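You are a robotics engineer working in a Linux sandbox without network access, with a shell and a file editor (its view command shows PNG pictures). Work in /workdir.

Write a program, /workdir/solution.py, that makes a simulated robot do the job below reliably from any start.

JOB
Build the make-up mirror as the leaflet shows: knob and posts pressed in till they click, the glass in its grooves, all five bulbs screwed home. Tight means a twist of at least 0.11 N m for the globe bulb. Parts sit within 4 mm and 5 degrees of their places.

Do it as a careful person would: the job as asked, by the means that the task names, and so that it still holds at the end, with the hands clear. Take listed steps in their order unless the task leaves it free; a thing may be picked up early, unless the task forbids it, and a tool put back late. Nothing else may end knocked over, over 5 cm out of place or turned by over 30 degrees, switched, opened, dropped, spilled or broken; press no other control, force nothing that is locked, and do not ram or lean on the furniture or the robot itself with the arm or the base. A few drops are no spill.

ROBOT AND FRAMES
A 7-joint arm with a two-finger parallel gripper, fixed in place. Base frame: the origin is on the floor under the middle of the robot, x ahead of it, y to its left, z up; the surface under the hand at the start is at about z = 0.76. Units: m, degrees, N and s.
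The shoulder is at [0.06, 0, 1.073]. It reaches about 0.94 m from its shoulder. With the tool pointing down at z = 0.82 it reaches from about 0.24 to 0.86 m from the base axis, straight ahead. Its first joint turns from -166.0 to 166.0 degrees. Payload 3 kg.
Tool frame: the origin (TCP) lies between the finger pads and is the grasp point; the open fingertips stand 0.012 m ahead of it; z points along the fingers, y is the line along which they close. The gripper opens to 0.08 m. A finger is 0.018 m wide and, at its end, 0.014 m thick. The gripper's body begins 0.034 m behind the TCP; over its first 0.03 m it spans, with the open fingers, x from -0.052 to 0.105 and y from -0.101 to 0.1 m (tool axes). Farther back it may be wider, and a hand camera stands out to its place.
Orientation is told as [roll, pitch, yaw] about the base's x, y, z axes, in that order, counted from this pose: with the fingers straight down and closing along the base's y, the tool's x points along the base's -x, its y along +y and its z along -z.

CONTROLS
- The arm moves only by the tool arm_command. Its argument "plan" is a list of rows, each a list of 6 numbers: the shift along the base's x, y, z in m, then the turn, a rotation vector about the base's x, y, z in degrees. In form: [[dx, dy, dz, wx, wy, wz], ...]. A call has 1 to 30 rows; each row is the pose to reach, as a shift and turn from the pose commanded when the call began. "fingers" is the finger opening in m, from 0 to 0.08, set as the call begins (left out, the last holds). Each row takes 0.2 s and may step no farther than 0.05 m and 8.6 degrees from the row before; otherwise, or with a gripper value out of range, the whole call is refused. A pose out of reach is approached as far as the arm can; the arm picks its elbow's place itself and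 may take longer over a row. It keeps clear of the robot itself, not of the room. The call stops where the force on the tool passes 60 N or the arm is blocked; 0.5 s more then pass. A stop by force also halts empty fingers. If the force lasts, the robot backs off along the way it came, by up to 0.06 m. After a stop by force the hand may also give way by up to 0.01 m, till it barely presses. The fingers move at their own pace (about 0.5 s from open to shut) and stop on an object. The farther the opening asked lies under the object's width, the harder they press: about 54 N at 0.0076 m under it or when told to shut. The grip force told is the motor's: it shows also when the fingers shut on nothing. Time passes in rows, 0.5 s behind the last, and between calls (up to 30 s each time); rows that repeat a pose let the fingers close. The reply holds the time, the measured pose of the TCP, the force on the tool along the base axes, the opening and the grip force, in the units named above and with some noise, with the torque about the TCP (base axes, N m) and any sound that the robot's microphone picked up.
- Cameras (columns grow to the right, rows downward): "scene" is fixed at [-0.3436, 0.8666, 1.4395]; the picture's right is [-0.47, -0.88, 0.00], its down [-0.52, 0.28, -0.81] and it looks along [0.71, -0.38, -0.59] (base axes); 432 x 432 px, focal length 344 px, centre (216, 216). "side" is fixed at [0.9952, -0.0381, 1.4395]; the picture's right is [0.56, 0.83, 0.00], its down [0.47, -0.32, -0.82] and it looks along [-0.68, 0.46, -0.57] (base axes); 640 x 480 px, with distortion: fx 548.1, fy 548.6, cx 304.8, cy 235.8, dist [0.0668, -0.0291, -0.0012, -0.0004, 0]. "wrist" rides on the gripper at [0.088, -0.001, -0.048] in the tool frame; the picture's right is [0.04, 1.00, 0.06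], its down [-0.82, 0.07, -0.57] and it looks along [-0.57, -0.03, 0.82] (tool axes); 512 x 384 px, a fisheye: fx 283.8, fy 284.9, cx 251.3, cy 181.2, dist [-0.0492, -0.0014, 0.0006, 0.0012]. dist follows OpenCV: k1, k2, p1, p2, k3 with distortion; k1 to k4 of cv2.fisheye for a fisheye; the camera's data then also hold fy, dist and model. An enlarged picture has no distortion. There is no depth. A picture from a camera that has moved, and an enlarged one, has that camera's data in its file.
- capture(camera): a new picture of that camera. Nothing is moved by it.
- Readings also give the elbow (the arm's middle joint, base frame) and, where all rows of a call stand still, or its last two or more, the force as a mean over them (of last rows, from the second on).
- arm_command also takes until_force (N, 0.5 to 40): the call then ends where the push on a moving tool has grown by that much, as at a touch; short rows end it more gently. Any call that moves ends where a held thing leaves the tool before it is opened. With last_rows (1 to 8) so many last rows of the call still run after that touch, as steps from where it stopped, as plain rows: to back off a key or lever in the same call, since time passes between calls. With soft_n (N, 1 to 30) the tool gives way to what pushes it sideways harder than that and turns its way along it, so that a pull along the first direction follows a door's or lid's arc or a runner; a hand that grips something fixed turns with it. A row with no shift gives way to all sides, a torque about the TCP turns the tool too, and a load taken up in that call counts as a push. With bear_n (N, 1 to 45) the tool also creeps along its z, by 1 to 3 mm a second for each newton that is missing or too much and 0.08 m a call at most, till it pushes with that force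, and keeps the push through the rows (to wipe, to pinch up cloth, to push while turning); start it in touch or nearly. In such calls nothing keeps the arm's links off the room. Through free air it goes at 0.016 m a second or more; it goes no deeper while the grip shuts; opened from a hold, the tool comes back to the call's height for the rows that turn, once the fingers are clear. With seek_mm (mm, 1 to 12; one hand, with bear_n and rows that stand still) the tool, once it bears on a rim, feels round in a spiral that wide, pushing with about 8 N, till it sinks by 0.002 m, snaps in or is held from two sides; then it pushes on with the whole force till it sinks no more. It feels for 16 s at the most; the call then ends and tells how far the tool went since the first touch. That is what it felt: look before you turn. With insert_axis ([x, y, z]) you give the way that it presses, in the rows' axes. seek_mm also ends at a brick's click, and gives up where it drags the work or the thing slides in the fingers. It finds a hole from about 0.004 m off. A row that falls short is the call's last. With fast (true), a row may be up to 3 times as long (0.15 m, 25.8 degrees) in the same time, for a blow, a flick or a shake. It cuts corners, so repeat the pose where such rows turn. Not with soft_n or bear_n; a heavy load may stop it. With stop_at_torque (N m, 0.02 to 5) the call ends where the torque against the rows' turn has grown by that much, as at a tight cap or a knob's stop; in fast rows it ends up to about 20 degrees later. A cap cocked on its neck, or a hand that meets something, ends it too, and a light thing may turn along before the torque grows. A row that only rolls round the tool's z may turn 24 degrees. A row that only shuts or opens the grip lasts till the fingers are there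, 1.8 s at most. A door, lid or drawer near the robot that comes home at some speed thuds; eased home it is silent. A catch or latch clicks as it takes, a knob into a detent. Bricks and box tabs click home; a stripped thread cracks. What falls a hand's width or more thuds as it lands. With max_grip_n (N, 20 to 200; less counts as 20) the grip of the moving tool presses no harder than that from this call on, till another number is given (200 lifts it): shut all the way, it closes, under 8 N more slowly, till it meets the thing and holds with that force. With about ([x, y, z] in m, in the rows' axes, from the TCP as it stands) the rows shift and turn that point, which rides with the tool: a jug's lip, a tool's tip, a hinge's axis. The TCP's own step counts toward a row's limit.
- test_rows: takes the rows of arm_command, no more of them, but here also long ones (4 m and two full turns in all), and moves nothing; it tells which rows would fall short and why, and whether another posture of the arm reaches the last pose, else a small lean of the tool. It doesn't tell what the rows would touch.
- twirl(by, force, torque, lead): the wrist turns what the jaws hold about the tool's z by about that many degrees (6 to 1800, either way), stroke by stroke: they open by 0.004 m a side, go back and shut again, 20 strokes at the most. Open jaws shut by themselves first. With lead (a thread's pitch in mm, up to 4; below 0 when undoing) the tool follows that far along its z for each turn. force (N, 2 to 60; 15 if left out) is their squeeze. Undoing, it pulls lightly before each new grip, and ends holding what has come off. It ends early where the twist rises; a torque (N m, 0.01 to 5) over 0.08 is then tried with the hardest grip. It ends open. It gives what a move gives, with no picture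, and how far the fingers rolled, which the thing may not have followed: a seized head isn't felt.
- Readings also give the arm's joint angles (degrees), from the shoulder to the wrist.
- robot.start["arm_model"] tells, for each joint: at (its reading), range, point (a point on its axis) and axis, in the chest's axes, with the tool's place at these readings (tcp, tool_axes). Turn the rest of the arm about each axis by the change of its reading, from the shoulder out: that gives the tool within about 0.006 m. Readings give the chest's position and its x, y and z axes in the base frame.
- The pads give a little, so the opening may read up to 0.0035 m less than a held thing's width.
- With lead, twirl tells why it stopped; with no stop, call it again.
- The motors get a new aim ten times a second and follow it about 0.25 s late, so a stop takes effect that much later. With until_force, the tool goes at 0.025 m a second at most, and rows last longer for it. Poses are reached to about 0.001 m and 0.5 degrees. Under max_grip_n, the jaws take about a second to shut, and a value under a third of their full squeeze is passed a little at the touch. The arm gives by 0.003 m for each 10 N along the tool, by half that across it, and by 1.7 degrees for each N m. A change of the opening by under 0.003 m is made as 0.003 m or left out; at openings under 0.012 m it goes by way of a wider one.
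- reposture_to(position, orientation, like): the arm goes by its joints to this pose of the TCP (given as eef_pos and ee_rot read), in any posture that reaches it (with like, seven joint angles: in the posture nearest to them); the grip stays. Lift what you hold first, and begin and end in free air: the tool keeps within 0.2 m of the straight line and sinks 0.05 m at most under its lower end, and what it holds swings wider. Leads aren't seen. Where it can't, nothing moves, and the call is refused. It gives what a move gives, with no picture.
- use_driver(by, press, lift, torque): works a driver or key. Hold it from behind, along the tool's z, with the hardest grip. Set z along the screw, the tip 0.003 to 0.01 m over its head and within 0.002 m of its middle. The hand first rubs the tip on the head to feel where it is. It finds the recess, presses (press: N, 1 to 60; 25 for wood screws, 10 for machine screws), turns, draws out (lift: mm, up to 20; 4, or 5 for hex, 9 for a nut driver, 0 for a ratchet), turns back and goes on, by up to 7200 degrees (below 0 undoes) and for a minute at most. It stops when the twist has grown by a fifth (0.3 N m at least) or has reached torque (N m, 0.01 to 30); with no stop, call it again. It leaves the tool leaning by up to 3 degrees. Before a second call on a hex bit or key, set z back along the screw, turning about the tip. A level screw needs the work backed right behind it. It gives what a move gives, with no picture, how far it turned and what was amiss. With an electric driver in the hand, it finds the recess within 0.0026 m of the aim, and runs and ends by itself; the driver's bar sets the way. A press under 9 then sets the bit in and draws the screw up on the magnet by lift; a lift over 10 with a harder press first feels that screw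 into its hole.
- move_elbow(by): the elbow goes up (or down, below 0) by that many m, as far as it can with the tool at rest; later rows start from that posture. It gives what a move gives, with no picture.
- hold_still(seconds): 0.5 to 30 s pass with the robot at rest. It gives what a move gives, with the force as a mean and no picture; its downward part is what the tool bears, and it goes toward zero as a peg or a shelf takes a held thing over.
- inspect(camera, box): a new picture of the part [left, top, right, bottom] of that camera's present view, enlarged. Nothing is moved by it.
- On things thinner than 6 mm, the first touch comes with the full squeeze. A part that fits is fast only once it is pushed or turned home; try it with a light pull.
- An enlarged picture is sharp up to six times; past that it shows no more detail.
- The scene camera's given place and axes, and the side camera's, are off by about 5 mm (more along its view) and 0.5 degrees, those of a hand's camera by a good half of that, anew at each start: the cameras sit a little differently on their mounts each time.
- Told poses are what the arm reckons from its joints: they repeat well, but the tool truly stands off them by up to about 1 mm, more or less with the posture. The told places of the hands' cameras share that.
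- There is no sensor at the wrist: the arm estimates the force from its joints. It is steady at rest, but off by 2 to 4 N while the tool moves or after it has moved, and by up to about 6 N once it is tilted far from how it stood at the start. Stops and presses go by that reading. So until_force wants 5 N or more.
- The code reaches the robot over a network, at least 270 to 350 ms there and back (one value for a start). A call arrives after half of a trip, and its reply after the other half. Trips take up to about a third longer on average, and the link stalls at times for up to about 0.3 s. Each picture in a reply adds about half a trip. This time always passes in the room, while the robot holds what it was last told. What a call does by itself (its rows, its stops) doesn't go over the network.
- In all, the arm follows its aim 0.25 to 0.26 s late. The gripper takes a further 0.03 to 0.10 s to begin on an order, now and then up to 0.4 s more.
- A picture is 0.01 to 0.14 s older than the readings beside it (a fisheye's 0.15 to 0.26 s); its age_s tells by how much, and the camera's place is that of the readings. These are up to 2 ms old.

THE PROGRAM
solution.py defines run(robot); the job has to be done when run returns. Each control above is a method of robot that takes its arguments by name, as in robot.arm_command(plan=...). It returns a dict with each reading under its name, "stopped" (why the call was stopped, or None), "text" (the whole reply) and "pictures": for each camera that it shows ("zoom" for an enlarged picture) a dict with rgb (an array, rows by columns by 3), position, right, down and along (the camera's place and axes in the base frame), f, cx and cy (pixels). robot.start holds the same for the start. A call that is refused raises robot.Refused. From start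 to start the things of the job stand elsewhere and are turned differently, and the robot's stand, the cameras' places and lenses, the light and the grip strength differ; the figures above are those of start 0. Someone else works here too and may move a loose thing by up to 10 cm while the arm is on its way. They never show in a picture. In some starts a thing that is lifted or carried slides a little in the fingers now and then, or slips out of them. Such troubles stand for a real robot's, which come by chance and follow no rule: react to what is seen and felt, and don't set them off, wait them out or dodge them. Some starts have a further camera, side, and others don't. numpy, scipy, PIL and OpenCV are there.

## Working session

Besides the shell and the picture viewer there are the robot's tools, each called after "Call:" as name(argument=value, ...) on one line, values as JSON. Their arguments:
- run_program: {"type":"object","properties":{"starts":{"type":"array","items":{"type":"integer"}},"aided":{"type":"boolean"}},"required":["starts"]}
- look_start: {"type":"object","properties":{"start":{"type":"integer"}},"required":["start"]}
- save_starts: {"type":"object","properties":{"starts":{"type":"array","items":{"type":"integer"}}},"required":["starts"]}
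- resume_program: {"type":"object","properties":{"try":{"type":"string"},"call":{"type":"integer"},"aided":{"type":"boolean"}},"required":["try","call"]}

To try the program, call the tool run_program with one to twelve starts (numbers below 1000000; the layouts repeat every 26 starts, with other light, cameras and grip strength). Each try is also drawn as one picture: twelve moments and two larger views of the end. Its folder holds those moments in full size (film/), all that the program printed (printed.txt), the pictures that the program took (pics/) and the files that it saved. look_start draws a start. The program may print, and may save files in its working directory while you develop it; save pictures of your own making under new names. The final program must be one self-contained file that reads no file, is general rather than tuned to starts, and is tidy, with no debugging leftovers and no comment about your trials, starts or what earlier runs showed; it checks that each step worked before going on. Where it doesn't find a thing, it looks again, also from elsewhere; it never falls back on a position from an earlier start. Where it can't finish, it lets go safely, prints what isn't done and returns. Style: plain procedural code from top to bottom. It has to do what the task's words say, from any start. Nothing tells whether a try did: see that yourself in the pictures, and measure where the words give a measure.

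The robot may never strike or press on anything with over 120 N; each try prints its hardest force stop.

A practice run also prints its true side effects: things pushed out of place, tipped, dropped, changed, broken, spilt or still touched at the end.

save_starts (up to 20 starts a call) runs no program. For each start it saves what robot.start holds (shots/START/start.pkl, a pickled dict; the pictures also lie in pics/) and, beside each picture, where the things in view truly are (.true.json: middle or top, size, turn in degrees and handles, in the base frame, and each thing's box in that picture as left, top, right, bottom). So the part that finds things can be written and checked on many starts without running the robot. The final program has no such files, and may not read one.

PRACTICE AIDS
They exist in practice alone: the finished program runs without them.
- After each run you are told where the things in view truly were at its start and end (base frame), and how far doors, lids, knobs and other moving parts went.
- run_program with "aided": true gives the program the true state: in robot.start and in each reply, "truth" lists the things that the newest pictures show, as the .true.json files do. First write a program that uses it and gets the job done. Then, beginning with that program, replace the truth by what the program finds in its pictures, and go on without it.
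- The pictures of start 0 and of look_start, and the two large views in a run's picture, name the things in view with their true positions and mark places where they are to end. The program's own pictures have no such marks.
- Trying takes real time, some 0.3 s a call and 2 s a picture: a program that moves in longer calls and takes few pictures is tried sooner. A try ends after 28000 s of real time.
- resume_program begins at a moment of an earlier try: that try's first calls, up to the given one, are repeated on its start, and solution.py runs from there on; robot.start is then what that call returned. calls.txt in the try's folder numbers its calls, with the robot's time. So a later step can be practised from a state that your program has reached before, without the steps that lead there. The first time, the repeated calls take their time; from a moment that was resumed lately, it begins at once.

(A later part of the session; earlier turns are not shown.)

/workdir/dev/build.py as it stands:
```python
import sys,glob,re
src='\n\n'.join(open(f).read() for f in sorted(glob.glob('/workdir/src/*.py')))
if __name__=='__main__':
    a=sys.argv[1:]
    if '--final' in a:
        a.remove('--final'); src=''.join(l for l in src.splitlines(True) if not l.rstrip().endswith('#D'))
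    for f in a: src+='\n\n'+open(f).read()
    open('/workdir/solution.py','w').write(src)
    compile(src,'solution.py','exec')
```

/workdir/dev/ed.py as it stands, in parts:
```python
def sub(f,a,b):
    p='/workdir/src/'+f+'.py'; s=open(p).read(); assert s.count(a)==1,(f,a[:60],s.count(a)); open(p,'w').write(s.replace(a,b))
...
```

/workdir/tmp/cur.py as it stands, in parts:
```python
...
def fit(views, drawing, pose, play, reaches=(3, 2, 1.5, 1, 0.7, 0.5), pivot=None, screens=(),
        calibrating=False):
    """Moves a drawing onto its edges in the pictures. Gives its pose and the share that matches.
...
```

```bash
cd /workdir && cp -r src bak/src_13 && python dev/build.py --final && python dev/lint.py && awk 'length>100{print FILENAME": "FNR": "$0}' solution.py; cat dev/ed.py; cat dev/rec.py; cat dev/full.py; cat dev/resume.py; cat tmp/fg.py | head -60
```

```text
unused globals ['run']
unused in board_edges {'eye'}
unused in clips_edges {'eye'}
no doc (>4 lines): line ring grasp_for
lines 2165 long 1 prints 3 4 blank False
solution.py: 1100:     finds = [fit(views, drawing, pose, [5, 4, 8, roll, 6, 3], (8, 6, 5, 4, 3, 2, 1.5), pose, screens)
def sub(f,a,b):
    p='/workdir/src/'+f+'.py'; s=open(p).read(); assert s.count(a)==1,(f,a[:60],s.count(a)); open(p,'w').write(s.replace(a,b))
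def func(f,name,new):
    """replaces a top-level function"""
    import re
    p='/workdir/src/'+f+'.py'; s=open(p).read(); a=s.index('def %s('%name); m=re.search(r'\n\n\n',s[a:]); b=a+m.start()+1 if m else len(s)
    open(p,'w').write(s[:a]+new.strip('\n')+'\n'+s[b:] if new else s[:a]+s[b+2:])
# ---- dev recorder
import pickle as _pk, time as _time
class Rec:
    def __init__(s, robot):
        s.r = robot; s.start = robot.start; s.Refused = robot.Refused; s.log = []; s.t0=_time.time()
    def __getattr__(s, name):
        def call(**kw):
            try: out = getattr(s.r, name)(**kw)
            except s.Refused as e:
                s.log.append((name, kw, {'refused': str(e)})); raise
            o = dict(out)
            if o.get('pictures'):
                o['pictures'] = {k: dict(p, rgb=cv2.imencode('.png', p['rgb'])[1]) for k, p in o['pictures'].items()}
            s.log.append((name, kw, o))
            return out
        return call
    def save(s):
        _pk.dump((s.start, s.log), open('log.pkl', 'wb'))
np.set_printoptions(precision=2, suppress=True, linewidth=200)
def levelled(pose):
    return pose[0], turn(swing(pose[1][:, 2], EZ)) @ pose[1]
def loc(pose, ref=None):
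    l = compose(inverse(ref or PLACE['base']), pose)
    return '(%.1f %.1f %.1f | %.1f %.1f %.1f)' % (*(l[0] * 1000 / KIT['scale']), *swing(EZ, l[1][:, 2])[:2], heading(levelled(l)[1][:, 0]))
def checkpoint(tag):
    r = ARM['robot']
    if r is None: return
    st = dict(ARM={k: v for k, v in ARM.items() if k != 'robot'}, KIT=dict(KIT), PLACE=dict(PLACE))
    st['ARM']['lens'] = dict(ARM['lens'], rgb=np.zeros((384, 512, 0), np.uint8), tone=None)
    n = sum('refused' not in o for _, _, o in r.log) + globals().get('CALL0', 0)
    _pk.dump(st, open('ck_%d.pkl' % n, 'wb'))
    t = [o['time_s'] for _, _, o in r.log if 'time_s' in o]
    print('== %s: call %d, t %.0f, real %.0f' % (tag, n, t[-1] if t else 0, _time.time() - r.t0))
SHOWN = [0]
def show(name, views, found, drawing):
    if not isinstance(ARM['robot'], Rec): return
    ims = []
    for v in views[-3:]:
        im = np.ascontiguousarray(v['rgb'][..., ::-1])
        P, _ = edges_in(v, drawing, found[0], screens_but(name))
        for u in project(v, P): cv2.circle(im, tuple(int(x) for x in u * 16), 14, (0, 255, 0), -1, cv2.LINE_AA, 4)
        ims.append(cv2.resize(im, (512, 512))[::-1, ::-1])
    SHOWN[0] += 1
    cv2.imwrite('f%03d_%s_%02d.jpg' % (SHOWN[0], name.replace(' ', ''), found[1] * 100), np.hstack(ims))
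def snap_shot(tag):
    if not globals().get('SNAP'): return
    p = compose(ARM['pose'], ARM['grip'])
    v = close_view(p[0], 0.05)
    SHOWN[0] += 1
    cv2.imwrite('f%03d_%s.jpg' % (SHOWN[0], tag), v['rgb'][::-1, ::-1, ::-1])
def resume(robot, blob):
    import base64, zlib
    st = _pk.loads(zlib.decompress(base64.b64decode(blob)))
    ARM.update(st['ARM'], robot=robot); KIT.update(st['KIT']); PLACE.update(st['PLACE']); KIT.setdefault('failed', []); KIT.setdefault('troubles',0)
    if 'eef_pos' in robot.start: print('resumed; pose off', (np.array(robot.start['eef_pos']) - ARM['pose'][0]) * 1000)

def vs_truth(name, pose):
    r = ARM['robot']
    T = [t for _, _, o in getattr(r, 'log', [])[-3:] for t in (o.get('truth') or []) if t['name'].endswith(kind_of(name)) and 'centre' in t]
    if not T: return ''
    c = on_part(pose, {'base': 20.1, 'knob': 9.2, 'post': 77.5, 'glass': 60, 'rail': 18.1, 'bulb': -10.5}[kind_of(name)] * EZ)
    t = min(T[::-1], key=lambda t: length(t['centre'] - c))
    return 'truth-est %s tilt %d/%.0f' % (np.round((t['centre'] - c) * 1000, 1), t['tilt'], tilt_of(pose[1][:, 2]))
def truth_now(*names, cam='scene'):
    T = ARM['robot'].capture(camera=cam).get('truth') or []
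    return ' '.join('%s%s y%d t%d' % (t['name'].split()[-1], (np.array(t['centre']) * 1000).astype(int), t['yaw'], t['tilt']) for t in T if t['name'].split()[-1] in names)
def spin_truth():
    T=ARM['robot'].log[-1][2].get('truth') or []
    r=[t for t in T if t['name'].endswith('rail')]; b=[t for t in T if t['name'].endswith('bulb')]
    if not (r and b): return ''
    b=min(b,key=lambda t:length(t['centre']-ARM['pose'][0]))
    return 'rail %d rel %d off %s'%(r[0]['yaw'],wrapped(b['yaw']-r[0]['yaw']),np.round((b['centre']-ARM['pose'][0])*1000))
class Enough(BaseException): pass
def drop(shift=(0,0,0), tip=(0,0,0)):
    """dev: lets the held part fall, after a shift (mm) and a tip (deg) in the base's axes"""
    B=PLACE['base'][1]; glide((ARM['aim'][0]+B@shift*MM, turn(B@tip)@ARM['aim'][1]),.02)
    follow([ARM['aim']]+[shifted(ARM['aim'],.03*EZ)]*6,fingers=.08); set_fingers(0); get_clear(); checkpoint('dropped')
def until(count):
    global make_fast
    inner=make_fast
    def make_fast(name):
        inner(name)
        if len(KIT['fast'])>count: raise Enough
    try: keep_building()
    except Enough: pass
def film_shot():
    if not globals().get('FILM'): return
    r=ARM['robot']; ims=[]
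    for cam in ('scene','wrist'):
        if cam=='wrist': ims.append(cv2.resize(close_view(ARM['pose'][0],.035)['rgb'][::-1,::-1],(320,320))); continue
        if 'SCENE' not in globals(): globals()['SCENE']=wide_view(cam)
        u=np.clip(project(SCENE,ARM['pose'][0]),51,380); o=r.inspect(camera=cam,box=[int(x) for x in np.r_[u-50,u+50]])
        ims.append(cv2.resize(o['pictures']['zoom']['rgb'],(320,320)))
    SHOWN[0]+=1; cv2.imwrite('f%03d_film.jpg'%SHOWN[0],np.vstack(ims)[...,::-1])
def drop_tests(count, seed):
    """dev: drops the held glass between the clips again and again, and recovers it"""
    rng=np.random.default_rng(seed)
    for k in range(count):
        B=PLACE['board']; KIT['troubles']=0
        if not ARM['held']: pick_up('glass',seat_at(SEATS['glass'][0]))
        for _ in range(99):
            x,y,w=rng.choice([(-267,-30,97),(-272,-53,145),(-293,-55,47),(-262,-34,114),(-275,-38,0),(-265,-44,41),(-284,-38,142),(-247,-27,75),(-262,-51,39),(-263,-14,80),(-258,-39,150),(-260,-49,71),(-248,-43,88),(-293,-50,88),(-276,-62,42),(-294,-46,25)])
            g=on_part(B,[x,y,rng.uniform(26,70)]),B[1]@turn((w+rng.choice([0,180]))*EZ)@turn(rng.choice([-4,4])*EX)
            tool=compose(g,inverse(ARM['grip']))
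            if leeway([tool,shifted(tool,.05*EZ)],.08,obstacles(),True).min()>3: break
        travel(shifted(tool,.03*EZ)); glide(tool)
        follow([ARM['aim']]+[shifted(ARM['aim'],.03*EZ)]*8,fingers=.08); ARM['held']=None
        print('DROP',k,loc(g,B),truth_now('glass')); checkpoint('dropped')
        for attempt in range(3):
            try:
                survey(); checkpoint('surveyed')
                if has_fallen('glass'): stand_glass_up()
                break
            except (LookupError,RuntimeError) as e:
                print('Trouble',e); KIT['troubles']+=1; get_clear()
                if 'no room to stand' in str(e): return
        else: return
        print('AFTER',truth_now('glass'))
_run = run
_print = print
_LOG = open('dev.txt', 'w')
def print(*a, **k):
    _print(*a, **k, file=_LOG, flush=True)
    if str(a[0]).startswith(('Trouble', 'Not done', 'The mirror', 'While')): _print(*a, **k)
def run(robot):
    robot = Rec(robot)
    try: _run(robot)
    finally:
        robot.save(); checkpoint('end')
# usage: python dev/resume.py runs/012_start0 CALL 'python statements'   -> builds solution.py
import sys,zlib,base64,os
d,n,code=sys.argv[1:4]
blob=base64.b64encode(zlib.compress(open(f'/workdir/{d}/ck_{n}.pkl','rb').read())).decode()
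body=''.join('        '+l+'\n' for l in code.split('\n'))
open('/workdir/tmp/x.py','w').write(f"SNAP=1\nCALL0={n}\nBLOB='{blob}'\ndef run(robot):\n    robot=Rec(robot)\n    resume(robot,BLOB)\n    try:\n{body}    finally:\n        robot.save()\n")
os.system('cd /workdir && python dev/build.py dev/rec.py tmp/x.py')
exec(open('/workdir/dev/off.py').read())
def survey_views(run,c0,c1,call0=0):
    st,log=load(run); ck(run,c1); ARM['held']=None; V=[]
    for i,(n,k,o) in enumerate([l for l in log if 'refused' not in l[2]]):
        if 'eef_pos' in o: note(o)
        if c0<i+1+call0<=c1 and n=='capture' and k['camera']=='wrist':
            v=make_view(o['pictures']['wrist']); v['truth']=o.get('truth'); V.append(v)
    ck(run,c1); V=V[-17:]
    return V[0:12:3]+V[12:]
```

```bash
cd /workdir && cat src/g_find.py; cat dev/off.py
```

```text
# ------------------------------------------------------------------ finding things

def tealness(rgb):
    red, green, blue = np.moveaxis(rgb.astype(np.float32), -1, 0)
    return (np.minimum(green, 1.15 * blue) - red) / (green + red + 20)


def rough_board(views):
    """Where the teal board lies, with its y away from the robot, or None."""
    step = 8 * MM
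    ground = grid(np.arange(-0.6, 1.3, step), np.arange(-1.3, 1.3, step), [TABLE_HEIGHT])[:, :, 0]
    teal = np.zeros(ground.shape[:2], np.float32)
    for view in views:
        shade = np.clip(sample(tealness(view['rgb']), project(view, ground)), -0.1, 0.1)
        teal += shade * in_sight(view, ground) / 0.1
    spots = grid(np.arange(-58, 59), np.arange(-58, 59), [0])[:, :, 0] * step / MM
    reachable = np.linalg.norm(ground[..., :2], axis=-1) < 0.9
    found = []
    for yaw in range(0, 180, 2):
        outside = (np.abs(spots @ turn(yaw * EZ))[..., :2] - BOARD[:2]).max(-1)
        inner, outer = (outside < 0) & (outside > -40), (outside > 0) & (outside < 40)
        match = cv2.filter2D(teal, -1, inner / inner.sum() - outer / outer.sum()) * reachable
        found.append((match.max(), yaw, ground.reshape(-1, 3)[match.argmax()]))
    match, yaw, middle = max(found)
    away = turn(yaw * EZ)[:, 1] @ middle > 0
    return (middle, turn((yaw if away else yaw - 180) * EZ)) if match > 0.7 else None


def look_for_board():
    """Finds the board in the fixed cameras' pictures, or else by looking round with the hand."""
    views = [wide_view(camera) for camera in ARM['robot'].start['pictures']]
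    lookout = np.r_[ARM['aim'][0][:2], TABLE_HEIGHT + 0.4], ARM['aim'][1]
    for yaw in (30, 60, 0, -40, -80, 0):
        board = rough_board(views)
        if board:
            PLACE['board'] = board
            return
        if not glide(spun(lookout, yaw, ARM['shoulder']), 0.02):
            break
        views.append(wide_view())
    raise LookupError('the work board is not to be seen')


def edge_map(views, points, screens):
    """The edges that the pictures show on a level plane: two layers for the run of the level
    ones, and one for those that stand upright."""
    total, weights = 0, 0.7
    for view in views:
        steep = unit(eye_of(view)[0] - points)[..., 2]
        weight = in_sight(view, points, screens) * np.clip(steep, 0, 1) ** 2
        coarse = project(view, points), weight, unit(np.dstack(np.gradient(steep)))
        pixels, weight, rays = (cv2.resize(np.float32(table), None, fx=5, fy=5) for table in coarse)
        tone = cv2.GaussianBlur(sample(view['tone'], pixels), (0, 0), 0.7)
        slope = cv2.Sobel(tone, -1, 0, 1, scale=0.25) + 1j * cv2.Sobel(tone, -1, 1, 0, scale=0.25)
        edges = -(slope ** 2).sum(2)
        edges *= weight / (np.abs(edges) + 0.3)
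        upright = edges * (rays[..., 0] - 1j * rays[..., 1]) ** 2
        total, weights = total + np.array([edges.real, edges.imag, upright.real]), weights + weight
    return ndimage.gaussian_filter(total / weights, (0, 0.8, 0.8))


def candidates(views, drawing, area, half_size, yaws, count, screens=()):
    """The upright poses in a level area at which a drawing matches best."""
    step, scale = 1.5 * MM, KIT['scale'] * MM
    ground = grid(*(np.arange(-n, n + 1) for n in np.round(np.divide(half_size, 5 * step))), [0])
    ground = area[0] + 5 * step * ground[:, :, 0] @ area[1].T
    level, upright = drawing(np.array([0.01, 0.01, 1e4])), drawing(np.array([500, 500, 1e4]))
    level, upright = level[np.abs(level[:, 5]) < 0.1], upright[np.abs(upright[:, 5]) > 0.9]
    # An edge that runs on beyond the part's ends belongs to something else and counts against it.
    beyond = np.ptp(level[:, 0]) * np.eye(6)[0]
    votes = np.r_[np.repeat([-0.5, 1, -0.5], len(level)), np.ones(len(upright))]
    level = np.vstack([level - beyond, level, level + beyond])
    edges = np.vstack([level, upright])
    layers = np.r_[(level[:, 2].max() - level[:, 2]) // 8, -1 - upright[:, 2] // 40]
    maps = {layer: edge_map(views, ground + edges[layers == layer, 2].mean() * scale * EZ, screens)
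            for layer in set(layers)}
    if len(upright):
        maps[-1] = np.mean([maps.pop(layer) for layer in set(layers[layers < 0])], axis=0)
    channels = [(layer, k) for layer in maps for k in ((2,) if layer < 0 else (0, 1))]
    best, best_yaw = -1, 0
    for yaw in yaws:
        cells = np.round(edges[:, :3] @ turn(yaw * EZ).T * scale / step).astype(int)[:, :2]
        doubled, half = np.radians(2 * (heading(edges[:, 3:]) + yaw)), np.abs(cells).max(0)
        runs, match = [votes * np.cos(doubled), votes * np.sin(doubled), votes], 0
        for layer, channel in channels:
            stencil, chosen = np.zeros(2 * half + 1), np.maximum(layers, -1) == layer
            np.add.at(stencil, tuple((cells + half)[chosen].T), runs[channel][chosen])
            match = match + cv2.filter2D(maps[layer][channel], -1, stencil)
        best, best_yaw = np.maximum(best, match), np.where(match > best, yaw, best_yaw)
    peaks = np.argwhere(best == ndimage.maximum_filter(best, 9))
    peaks = peaks[np.argsort(-best[tuple(peaks.T)])[:count]]
    return [compose(area, (np.r_[peak - (np.array(best.shape) - 1) / 2, 0] * step,
                           turn(best_yaw[tuple(peak)] * EZ))) for peak in peaks]


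def surface_points(views):
    """Points on patterned surfaces, from pictures that were taken close to each other."""
    eye, axes = eye_of(views[0])
    spread = grid(np.linspace(-0.66, 0.66, 80), np.linspace(-0.86, 0.86, 104))[..., ::-1]
    angle = np.linalg.norm(spread, axis=-1, keepdims=True)
    rays = np.dstack([spread * np.sinc(angle / np.pi), np.cos(angle)]) @ axes.T
    patterns = [view['tone'] - cv2.GaussianBlur(view['tone'], (0, 0), 4) for view in views]
    nearness, costs = np.linspace(0.05, 4.5, 110), []
    for near in nearness:
        pixels = [cv2.resize(project(view, eye + rays / near), None, fx=4, fy=4) for view in views]
        first, *others = map(sample, patterns, pixels)
        unlike = sum((other - first) ** 2 for other in others).sum(2)
        costs.append(cv2.blur(unlike, (8, 8))[2::4, 2::4])
    costs = np.array(costs)
    best = costs.argmin(0)
    rival = np.where(np.abs(np.arange(len(costs))[:, None, None] - best) > 4, costs, np.inf).min(0)
    slopes = sum(slope ** 2 for slope in np.gradient(first, axis=(0, 1))).sum(2)
    contrast = cv2.blur(slopes, (4, 4))[2::4, 2::4]
    sure = rival > 2 * costs.min(0) + 0.02
    sure &= contrast > 0.2 * ndimage.maximum_filter(contrast, 5)
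    agree = sum(np.roll(sure, step, (0, 1)) & (np.abs(np.roll(best, step, (0, 1)) - best) <= 1)
                for step in grid(range(-1, 2), range(-1, 2)).reshape(-1, 2).astype(int))
    return (eye + rays / nearness[best][..., None])[sure & (agree >= 3)]


def tube_points(views):
    """Points on the purple tube beside the board, whose flat end is too plain to give a depth."""
    points = on_part(PLACE['board'], grid(range(-560, 561, 4), range(-280, 281, 4), [11])[:, :, 0])
    votes = 0
    for view in views:
        red, green, blue = np.moveaxis(sample(view['rgb'], project(view, points)), -1, 0)
        weight = in_sight(view, points) * unit(eye_of(view)[0] - points)[..., 2] ** 6
        votes += weight * np.where((blue > 1.12 * green) & (red > green), 1, -1)
    return points[ndimage.binary_opening(votes > 0) & (beside_board(points) > 4)]


def colour_at(views, point, screens):
    colours = [sample(view['rgb'], project(view, point)[None, None])[0, 0]
               for view in views if in_sight(view, point, screens)]
    return np.median(colours, axis=0) if len(colours) > 1 else np.zeros(3)


def plausible(kind, views, pose, screens):
    """Bulbs are white and lie clear of the other parts; the knob and the posts are brass."""
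    red, green, blue = colour_at(views, box_of(kind, pose)[0], screens)
    if kind != 'bulb':
        return kind not in ('knob', 'post') or red > 1.3 * blue
    gap = min(box_gaps((pose[0] - middle)[None] @ axes, [0], [half])[0]
              for middle, axes, half in screens)
    return gap > 12 * MM and min(red, green, blue) > max(40, 0.68 * max(red, green, blue))


def aim_bulb(views, middle, screens):
    """A bulb's pose round its globe's middle."""
    poses = [(middle, turn(yaw * EZ) @ turn(tilt * EY))
             for yaw in range(0, 360, 15) for tilt in (70, 90)]
    if middle[2] - PLACE['board'][0][2] > 28 * MM:
        poses.append((middle, LEVEL))
    for reaches, kept in (((3, 2), 5), ((2, 1.5, 1), 1)):
        finds = [fit(views, bulb_edges, pose, [0.5, 0.5, 0.5, 8, 8, 12], reaches, screens=screens)
                 for pose in poses]
        poses = [pose for pose, _ in ranked(views, bulb_edges, finds, screens)[:kept]]
    return poses[0]


def post_guesses(upright):
    """How a post with this top may stand: turned either way, upright or leaning in a holder."""
    top, poses = on_part(upright, POST[2] * EZ), [upright]
    for foot in on_part(PLACE['board'], POCKETS):
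        lean = swing(EZ, unit(top - foot))
        if 2 < length(lean) < 25:
            poses.append((foot, turn(lean) @ upright[1]))
    return [(foot, axes @ turn(yaw * EZ)) for foot, axes in poses for yaw in (0, 90)]


def find_parts(views, kind, count):
    """The poses of so many parts of a kind on and round the board or in open seats, or of fewer."""
    yaws = {'glass': range(180), 'rail': range(180), 'post': range(0, 180, 10)}.get(kind, [0])
    drawing, heights, play = DRAWINGS[kind], [0], [4, 4, 0.5, 0, 0, 5]
    if kind == 'post':  # it may stick part way up in its holder
        heights, play = [0, 8], [4, 4, 2, 0.5, 0.5, 5]
    if kind == 'bulb':
        drawing, heights, play = globe_edges, [12, 19, 30, 40], [5, 5, 8, 0, 0, 0]
    screens, finds = screens_but(), []
    for height in heights:
        area = on_part(PLACE['board'], [50, 30, height]), PLACE['board'][1]
        for pose in candidates(views, drawing, area, (0.6, 0.33), yaws, 24, screens):
            finds += [fit(views, drawing, guess, play, (4, 3, 2, 1.5), screens=screens)
                      for guess in (post_guesses(pose) if kind == 'post' else [pose])]
    for point in vacant(kind) if kind == next_step() else []:
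        finds.append(fit(views, drawing, seat_at(point), [1] * 6, (4, 3, 2, 1.5), screens=screens))
    poses, spacing = [], 0.07 if kind == 'post' else 0.025
    for pose, match in sorted(finds, key=lambda found: -found[1]):
        apart = all(length(pose[0] - other[0]) > spacing for other in poses)
        if apart and len(poses) <= count and plausible(kind, views, pose, screens): print('%s%.2f' % (kind[0] if len(poses) < count else '/', match), end=' ')  #D
        if apart and (len(poses) == count or match < .36) and plausible(kind, views, pose, screens): break  #D
        if len(poses) < count and match > 0.36 and apart and plausible(kind, views, pose, screens):
            poses.append(aim_bulb(views, pose[0], screens) if kind == 'bulb' else pose)
    return poses


def fallen_finds(views, kind, axes, height):
    """Where a post or the glass may lie that is tipped to these axes, with its middle at about
    this height: poses and their matches."""
    lying, screens = (-SIZES[kind][2] / 2 * axes[:, 2], axes), screens_but()
    drawing = functools.partial(moved_edges, DRAWINGS[f'fallen {kind}'], lying)
    area = on_part(PLACE['board'], [50, 30, height]), PLACE['board'][1]
    yaws, count, roll = (range(0, 360, 2), 24, 6) if kind == 'glass' else (range(180), 12, 0)
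    finds = [fit(views, drawing, pose, [5, 4, 8, roll, 6, 3], (8, 6, 5, 4, 3, 2, 1.5), pose, screens)
             for pose in candidates(views, drawing, area, (0.6, 0.33), yaws, count, screens)]
    return [((on_part(pose, lying[0]), pose[1] @ axes), match) for pose, match in finds]


def find_fallen_post(views, name):
    """Notes where a post lies that has fallen over, flat or with one end on something."""
    screens, finds = screens_but(), []
    for roll, height in grid([0, 90], [8, 20]).reshape(-1, 2):
        for pose, match in fallen_finds(views, 'post', turn(90 * EY) @ turn(roll * EZ), height):
            known = any(length(box_of(other, PLACE[other])[0] - box_of(name, pose)[0]) < 0.02
                        for other in loose_parts('post'))
            if match > 0.4 and not known and plausible('post', views, pose, screens):
                finds.append((pose, match))
    print('   fallen', [loc(pose) + '%.2f' % match for pose, match in finds])  #D
    if finds:
        PLACE[name] = best_of(finds)[0]


def find_fallen_glass(views):
    """Notes where the glass lies or leans. All four sides have to show, as two may by chance."""
    screens, finds = screens_but(), []
    for rise, height in [(0, 15), (0, 24), *((rise, rise + 2) for rise in range(0, 59, 5))]:
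        axes = turn(np.degrees(np.arccos(2 * rise / GLASS[2])) * EX)
        for pose, _ in fallen_finds(views, 'glass', axes, height):
            facing = [view for view in views
                      if abs(unit(eye_of(view)[0] - pose[0]) @ pose[1][:, 1]) > 0.25]
            matches = sorted(fit(facing, functools.partial(glass_face_edges, sides=[side]), pose,
                                 [0] * 6, [1.5], screens=screens)[1] for side in range(4))
            finds.append((pose, np.mean(matches[:2])))
    pose, match = best_of(finds)
    print('   fallen glass', [loc(box_of('glass', p)[:2], PLACE['board']) + '%.2f' % m for p, m in sorted(finds, key=lambda f: -f[1]) if p is pose or length(box_of('glass', p)[0] - box_of('glass', pose)[0]) > .003][:3])  #D
    if match > 0.4:
        PLACE['glass'] = pose


def move_mirror(pose):
    """Takes a new pose of the base, and moves all the fitted parts with it."""
    change = compose(pose, inverse(PLACE['base']))
    for part in KIT['fitted']:
        PLACE[part] = compose(change, PLACE[part])


def find_base(views):
    """Finds the mirror base and with it the board's height, the kit's size and the mount."""
    finds = []
    for height in range(-14, 23, 6):
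        area = shifted(PLACE['board'], height * MM * EZ)
        for pose in candidates(views, base_edges, area, (0.36, 0.27), range(-44, 45, 2), 2):
            pose, match = fit(views, base_edges, pose, [10, 10, 10, 0, 0, 3],
                              (6, 5, 4, 3, 2, 2, 1.5), calibrating=True)
            finds.append(((pose, KIT['scale'], ARM['mount']), match))
            KIT['scale'], ARM['mount'] = 1.0, np.zeros(6)
    found, match = best_of(finds)
    print('   base %.2f' % match, found[1:])  #D
    if match < 0.4:
        raise LookupError('the mirror base is not to be seen')
    PLACE['base'], KIT['scale'], ARM['mount'] = found


def find_mirror(views):
    """Finds the base again, with all that is fitted to it."""
    pose, match = best_of(
        fit(views, base_edges, pose, [5, 5, 0, 0, 0, 3], (4, 3, 2, 1.5, 1))
        for pose in candidates(views, base_edges, PLACE['base'], (0.3, 0.25), range(-88, 89, 2), 6))
    print('   mirror', loc(pose), '%.2f' % match)  #D
< truncated lines 270-449 >
...  """items(p) -> list of (view, drawing, pose); drawings must keep their point count for small changes"""
    p=np.array(p,float); p0=p.copy(); sig=np.array(sig,float)
    def pts(p,eyes=None):
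        o=[];E=[]
        for k,(v,d,pose) in enumerate(items(p)):
            eye=eyes[k] if eyes else (eye_of(v)[0]-pose[0])@pose[1]/(KIT['scale']*MM); e=d(eye); E.append(eye)
            o.append((v,on_part(pose,e[:,:3]),e[:,3:]@pose[1].T))
        return o,E
    for r in reaches:
        A,E=pts(p); D=[pts(p+np.eye(len(p))[i]*sig[i]*1e-5,E)[0] for i in range(len(p))]; R=[]
        for k,(v,P,Wy) in enumerate(A):
            s=in_sight(v,P); sd,off,gr,cl=search_edges(v,P[s],Wy[s],r)
            R.append(np.c_[np.array([((d[k][1]-P)[s]*sd).sum(1)*1e8 for d in D]).T,off,cl/(.1+gr**2)])
        R=np.vstack(R); J,off,cl=R[:,:-2],R[:,-2],R[:,-1]; d=np.zeros(len(p))
        for _ in range(6):
            e=J@d-off; w=cl/(1+(e/(.3*r))**2); d=np.linalg.solve(J.T*w@J+np.eye(len(p)),J.T*w@off-(p-p0)/sig)
        p=p+d*sig
    return p,np.sqrt((w*e*e).sum()/w.sum())
def views2(name,start=None):
    st,log=load(name); fake(st if 'arm_model' in st and 'wrist' in st.get('pictures',{}) else pickle.load(open('/workdir/shots/%d/start.pkl'%(int(name.split('start')[1])%26),'rb'))); V=[]
    for i,(n,k,o) in enumerate(log):
        if 'eef_pos' in o: note(o)
        for c,p in (o.get('pictures') or {}).items():
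            v=make_view(p,k.get('camera')=='wrist'); v.update(call=i+1,tool=ARM['pose'],width=ARM['width'],truth=o.get('truth')); V.append(v)
    return V
def st(n):
    a,k,p=pickle.load(open('/workdir/tmp/st_%s.pkl'%n,'rb'))
    for t,u in ((ARM,a),(KIT,k),(PLACE,p)): t.clear(); t.update(u)
    ARM['robot']=None; KIT.setdefault('failed',[]); KIT.setdefault('troubles',0)
STS=(0,1,2,3,4,5,7,10,11,13,17,18)
tl=lambda g: 'none' if g is None else loc((g[0],g[1]@TOOL_DOWN)).split('|')[1]
import re
def held_views(run,kind):
    """(name, checkpoint state, in-hand views, pose by the pick's grip) for each pick of a kind in a run"""
    V=views2(run)
    for name,ck in re.findall(r'== (%s[ \d]*) held: call (\d+)'%kind,open(f'/workdir/runs/{run}/printed.txt').read()):
        S=pickle.load(open(f'/workdir/runs/{run}/ck_{ck}.pkl','rb')); state(run,ck); grip=S['ARM']['grip']
        skip={'glass':4,'rail':4,'bulb':3}.get(kind,2)
        vs=[v for v in V if v['call']>int(ck)][skip:skip+len(SPOTS[kind])]
        if vs and not vs[0]['model']: yield name,S,vs,compose(vs[0]['tool'],grip)
def hand_views(run,kind):
    """in-hand picture sets of a run: (name, views, true pose-ish dict); found as runs of len(SPOTS) zooms while a thing of the kind is gripped"""
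    st,log=load(run); V={v['call']:v for v in views2(run)}; cks=sorted(int(f.split('_')[-1][:-4]) for f in glob.glob(f'/workdir/runs/{run}/ck_*.pkl')); state(run,cks[0]); n=len(SPOTS[kind])
    for c in V:
        if all(c+j in V for j in range(n)) and c-1 not in V and V[c]['width']<.006 and c+n not in V: yield [V[c+j] for j in range(n)]
def ck(run,n):
    S=pickle.load(open(f'/workdir/runs/{run}/ck_{n}.pkl','rb'))
    for t,u in ((ARM,'ARM'),(KIT,'KIT'),(PLACE,'PLACE')): t.clear(); t.update(S[u])
    ARM['robot']=None; KIT.setdefault('failed',[]); KIT.setdefault('troubles',0)
def why(pose,laden=None):
    """which obstacle limits a pose"""
    laden=bool(ARM['held']) if laden is None else laden
    out={}
    for name,pts in [('room',KIT['room'])]+[(n,on_part(p,skin_of(kind_of(n)))) for n,p in PLACE.items() if n!=ARM['held']]:
        out[name]=round(float(leeway([pose],ARM['width'],cKDTree(pts),laden)[0]),1)
    k=min(out,key=out.get)
    return k,out[k],'slack %.0f'%postures([pose])[1][0]
```

```bash
cd /workdir && ls runs | grep -E '^0(38|39|40|41)'; ls runs/039_start24 runs/040_start24 | head -80; cat src/k_run.py
```

```text
038_start24
039_start24
040_start24
041_start24
runs/039_start24:
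calls.txt
ck_137.pkl
ck_187.pkl
ck_199.pkl
ck_200.pkl
ck_248.pkl
ck_261.pkl
ck_281.pkl
f001_post1_80.jpg
f002_post1_43.jpg
f003_post1_77.jpg
f004_post1_34.jpg
f005_post1_81.jpg
f006_post1_42.jpg
f007_post1_76.jpg
f008_post1_30.jpg
f009_base_78.jpg
f010_post1_90.jpg
f011_post1_77.jpg
film
film.png
log.pkl
pics
printed.txt
solution.py

runs/040_start24:
calls.txt
ck_281.pkl
ck_283.pkl
ck_332.pkl
ck_334.pkl
ck_383.pkl
ck_385.pkl
film
film.png
log.pkl
pics
printed.txt
solution.py
# ------------------------------------------------------------------ the whole job

def next_part(kind, waiting):
    """The farthest empty seat for a kind of part, and the part that is handiest for it.
    Where a bulb waits to be fetched, the part is taken from near it to the seat far from it."""
    focus = PLACE[waiting[0]][0] if waiting else ARM['shoulder']
    point = max(vacant(kind), key=lambda point: length(seat_at(point)[0] - focus))
    if ARM['held']:
        return ARM['held'], point
    if not loose_parts(kind):
        raise LookupError(f'no {kind} is to be seen')
    seat = seat_at(point)
    near = focus if waiting else seat[0]
    for _ in range(4):
        cost, name = min((cost_with({}, name, seat) + 10 * length(PLACE[name][0] - near), name)
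                         for name in loose_parts(kind))
        if cost < np.inf:
            break
        make_room(name, seat)
    return name, point


def build():
    """Does what is left of the leaflet's steps, in their order."""
    for name in set(KIT['fitted']) - KIT['fast']:
        face(name, ARM['aim'][1])
        make_fast(name)
    for kind in SEATS:
        while vacant(kind):
            if ARM['held'] and kind_of(ARM['held']) != kind:
                set_aside(ARM['held'])
            if not KIT['surveyed']:
                survey()
            if loose_parts('glass') and has_fallen('glass') and not ARM['held']:
                stand_glass_up()
            waiting = clear_back() if kind in ('post', 'glass', 'rail') and not ARM['held'] else []
            if kind == 'post' and len(vacant(kind)) == 2 and not ARM['held']:
                draw_near()
            name, point = next_part(kind, waiting)
            put_in(name, point)
            make_fast(name)


def get_clear():
    """Finds out whether a part is still in the hand, and backs away from the work."""
    note(ARM['robot'].hold_still(seconds=1))
    if ARM['held'] and ARM['width'] < 0.3 * ARM['gripped']:
        ARM['held'], KIT['surveyed'] = None, False
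    if not ARM['held']:
        set_fingers(min(ARM['width'] + 0.008, 0.08))
    for _ in range(8 if ARM['held'] else 3):
        if not PLACE or leeway([ARM['aim']], ARM['width'], obstacles(), bool(ARM['held']))[0] > 12:
            break
        creep(shifted(ARM['aim'], 0.02 * (EZ if ARM['held'] else -ARM['aim'][1][:, 2])), 0.002, 8)


def withdraw(home):
    """Puts down what is still in the hand and goes back to where the arm began."""
    try:
        get_clear()
        if ARM['held']:
            set_aside(ARM['held'])
        if PLACE:
            travel(home)
    except (LookupError, RuntimeError, ARM['robot'].Refused) as trouble:
        print(f'While withdrawing: {trouble}')
        if ARM['held']:
            creep(shifted(ARM['aim'], (TABLE_HEIGHT - ARM['aim'][0][2]) * EZ))
            let_go()


def keep_building():
    """Builds on after any trouble, till the mirror is done or one part has had all its tries."""
    while KIT['troubles'] < TRIES:
        try:
            if KIT['troubles']:
                get_clear()
            if not KIT['surveyed']:
                survey()
                checkpoint('survey')  #D
            if ARM['held'] and KIT['troubles'] % 3 == 0:  # for a new grip
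                set_aside(ARM['held'])
            build()
            break
        except (LookupError, RuntimeError, ARM['robot'].Refused) as trouble:
            print(f'Trouble: {trouble}')
            if type(trouble) in (KeyError, IndexError): import traceback; print(traceback.format_exc())  #D
            KIT['troubles'] += 1
            if isinstance(trouble, LookupError) or KIT['troubles'] % 2 == 0:
                KIT['surveyed'] = False
            checkpoint('TROUBLE')  #D


def run(robot):
    """Builds the mirror, takes the hand away and tells what is not done."""
    wake(robot)
    home = shifted(ARM['pose'], 0.08 * EZ)
    keep_building()
    withdraw(home)
    undone = [name for name in PARTS if name not in KIT['fast']]
    print('Not done: ' + ', '.join(undone) if undone else 'The mirror is built.')
```

```bash
cd /workdir && python - <<'E'
exec(open('dev/ed.py').read())
sub('g_find','''    yaws, count, roll = (range(0, 360, 2), 24, 6) if kind == 'glass' else (range(180), 12, 0)
    finds = [fit(views, drawing, pose, [5, 4, 8, roll, 6, 3], (8, 6, 5, 4, 3, 2, 1.5), pose, screens)
''','''    yaws, count, roll, reaches = range(180), 12, 0, (5, 4, 3, 2, 1.5)
    if kind == 'glass':
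        yaws, count, roll, reaches = range(0, 360, 2), 24, 6, (8, 6, *reaches)
    finds = [fit(views, drawing, pose, [5, 4, 8, roll, 6, 3], reaches, pose, screens)
''')
E
python dev/build.py --final && python dev/lint.py && python dev/build.py dev/rec.py dev/full.py
```

```text
unused globals ['run']
unused in board_edges {'eye'}
unused in clips_edges {'eye'}
no doc (>4 lines): line ring grasp_for
lines 2167 long 0 prints 3 4 blank False
```

Call:
run_program(starts=[73135,799517])

```text
start 73135: the program ran to its end; ended at 1884 s after 618 calls; force stops 0; side effects: none; picture: runs/059_start73135/film.png
truly, at the start (base frame, m): mirror base middle [0.232, 0.614, 0.782], turned -41.0 degrees; mirror glass middle [-0.051, 0.713, 0.823], turned -179.0 degrees; bulb rail middle [0.332, 0.335, 0.78], turned -41.0 degrees; dimmer knob middle [0.176, 0.511, 0.771], turned 96.0 degrees; grooved post middle [0.119, 0.755, 0.84], turned 139.0 degrees; grooved post middle [0.386, 0.523, 0.84], turned -41.0 degrees; globe bulb middle [0.44, 0.216, 0.77], turned -112.0 degrees; globe bulb middle [0.414, 0.346, 0.776], turned -82.0 degrees; globe bulb middle [0.087, 0.551, 0.776], turned -43.0 degrees; globe bulb middle [0.479, 0.437, 0.781], turned 146.0 degrees; globe bulb middle [0.439, 0.603, 0.772], turned 157.0 degrees; face wash tube cap middle [0.594, 0.338, 0.788], turned 137.0 degrees; teal work board middle [0.2, 0.577, 0.771], turned -41.0 degrees; face wash tube middle [0.648, 0.397, 0.772], turned 137.0 degrees
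truly, at the end (base frame, m): mirror base middle [0.229, 0.618, 0.782], turned -57.0 degrees; mirror glass middle [0.246, 0.631, 0.851], turned -57.0 degrees; bulb rail middle [0.246, 0.629, 0.933], turned 123.0 degrees; dimmer knob middle [0.203, 0.602, 0.8], turned 113.0 degrees; grooved post middle [0.196, 0.706, 0.848], turned 123.0 degrees; grooved post middle [0.296, 0.554, 0.848], turned -57.0 degrees; globe bulb middle [0.246, 0.629, 0.966], turned -35.0 degrees; globe bulb middle [0.309, 0.534, 0.966], turned 67.0 degrees; globe bulb middle [0.183, 0.725, 0.966], turned 71.0 degrees; globe bulb middle [0.278, 0.581, 0.966], turned 168.0 degrees; globe bulb middle [0.215, 0.677, 0.966], turned 139.0 degrees; face wash tube cap middle [0.594, 0.338, 0.788], turned 137.0 degrees
truly, parts that move: upper vanity chest drawer slides from 0 (shut) to 150 (open) mm: 0 at the start, 0 to 0 on the way, 0 at the end; lower vanity chest drawer slides from 0 (shut) to 150 (open) mm: 0 at the start, 0 to 0 on the way, 0 at the end; swing mirror turns from -15 (shut) to 18 (open) degrees: 0 at the start, 0 to 0 on the way, 0 at the end
The mirror is built.

start 799517: the program ran to its end; ended at 1860 s after 681 calls; force stops 0; side effects: none; picture: runs/059_start799517/film.png
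truly, at the start (base frame, m): mirror base middle [0.309, 0.643, 0.791], turned -43.0 degrees; mirror glass middle [0.038, 0.774, 0.832], turned -76.0 degrees; bulb rail middle [0.399, 0.36, 0.789], turned -43.0 degrees; dimmer knob middle [0.08, 0.592, 0.78], turned 121.0 degrees; grooved post middle [0.202, 0.788, 0.85], turned 137.0 degrees; grooved post middle [0.461, 0.546, 0.85], turned 137.0 degrees; globe bulb middle [0.496, 0.365, 0.799], turned -45.0 degrees; globe bulb middle [0.464, 0.431, 0.802], turned -43.0 degrees; globe bulb middle [0.589, 0.322, 0.779], turned -44.0 degrees; globe bulb middle [0.662, 0.503, 0.779], turned -15.0 degrees; globe bulb middle [0.509, 0.618, 0.781], turned 156.0 degrees; face wash tube cap middle [0.663, 0.357, 0.795], turned 135.0 degrees; face wash tube middle [0.717, 0.41, 0.78], turned 135.0 degrees; teal work board middle [0.275, 0.607, 0.78], turned -43.0 degrees
truly, at the end (base frame, m): mirror base middle [0.309, 0.643, 0.791], turned -43.0 degrees; mirror glass middle [0.323, 0.659, 0.861], turned -43.0 degrees; bulb rail middle [0.324, 0.658, 0.943], turned 136.0 degrees; dimmer knob middle [0.288, 0.621, 0.809], turned 74.0 degrees; grooved post middle [0.257, 0.721, 0.857], turned 137.0 degrees; grooved post middle [0.39, 0.596, 0.857], turned 137.0 degrees; globe bulb middle [0.324, 0.658, 0.975], turned -162.0 degrees; globe bulb middle [0.241, 0.737, 0.975], turned 38.0 degrees; globe bulb middle [0.365, 0.618, 0.975], turned -142.0 degrees; globe bulb middle [0.407, 0.579, 0.975], turned -110.0 degrees; globe bulb middle [0.282, 0.698, 0.975], turned -148.0 degrees; face wash tube cap middle [0.663, 0.357, 0.795], turned 135.0 degrees
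truly, parts that move: upper vanity chest drawer slides from 0 (shut) to 150 (open) mm: 0 at the start, 0 to 0 on the way, 0 at the end; lower vanity chest drawer slides from 0 (shut) to 150 (open) mm: 0 at the start, 0 to 0 on the way, 0 at the end; swing mirror turns from -15 (shut) to 18 (open) degrees: 0 at the start, 0 to 0 on the way, 0 at the end
Trouble: the bulb is not where it was
The mirror is built.
```

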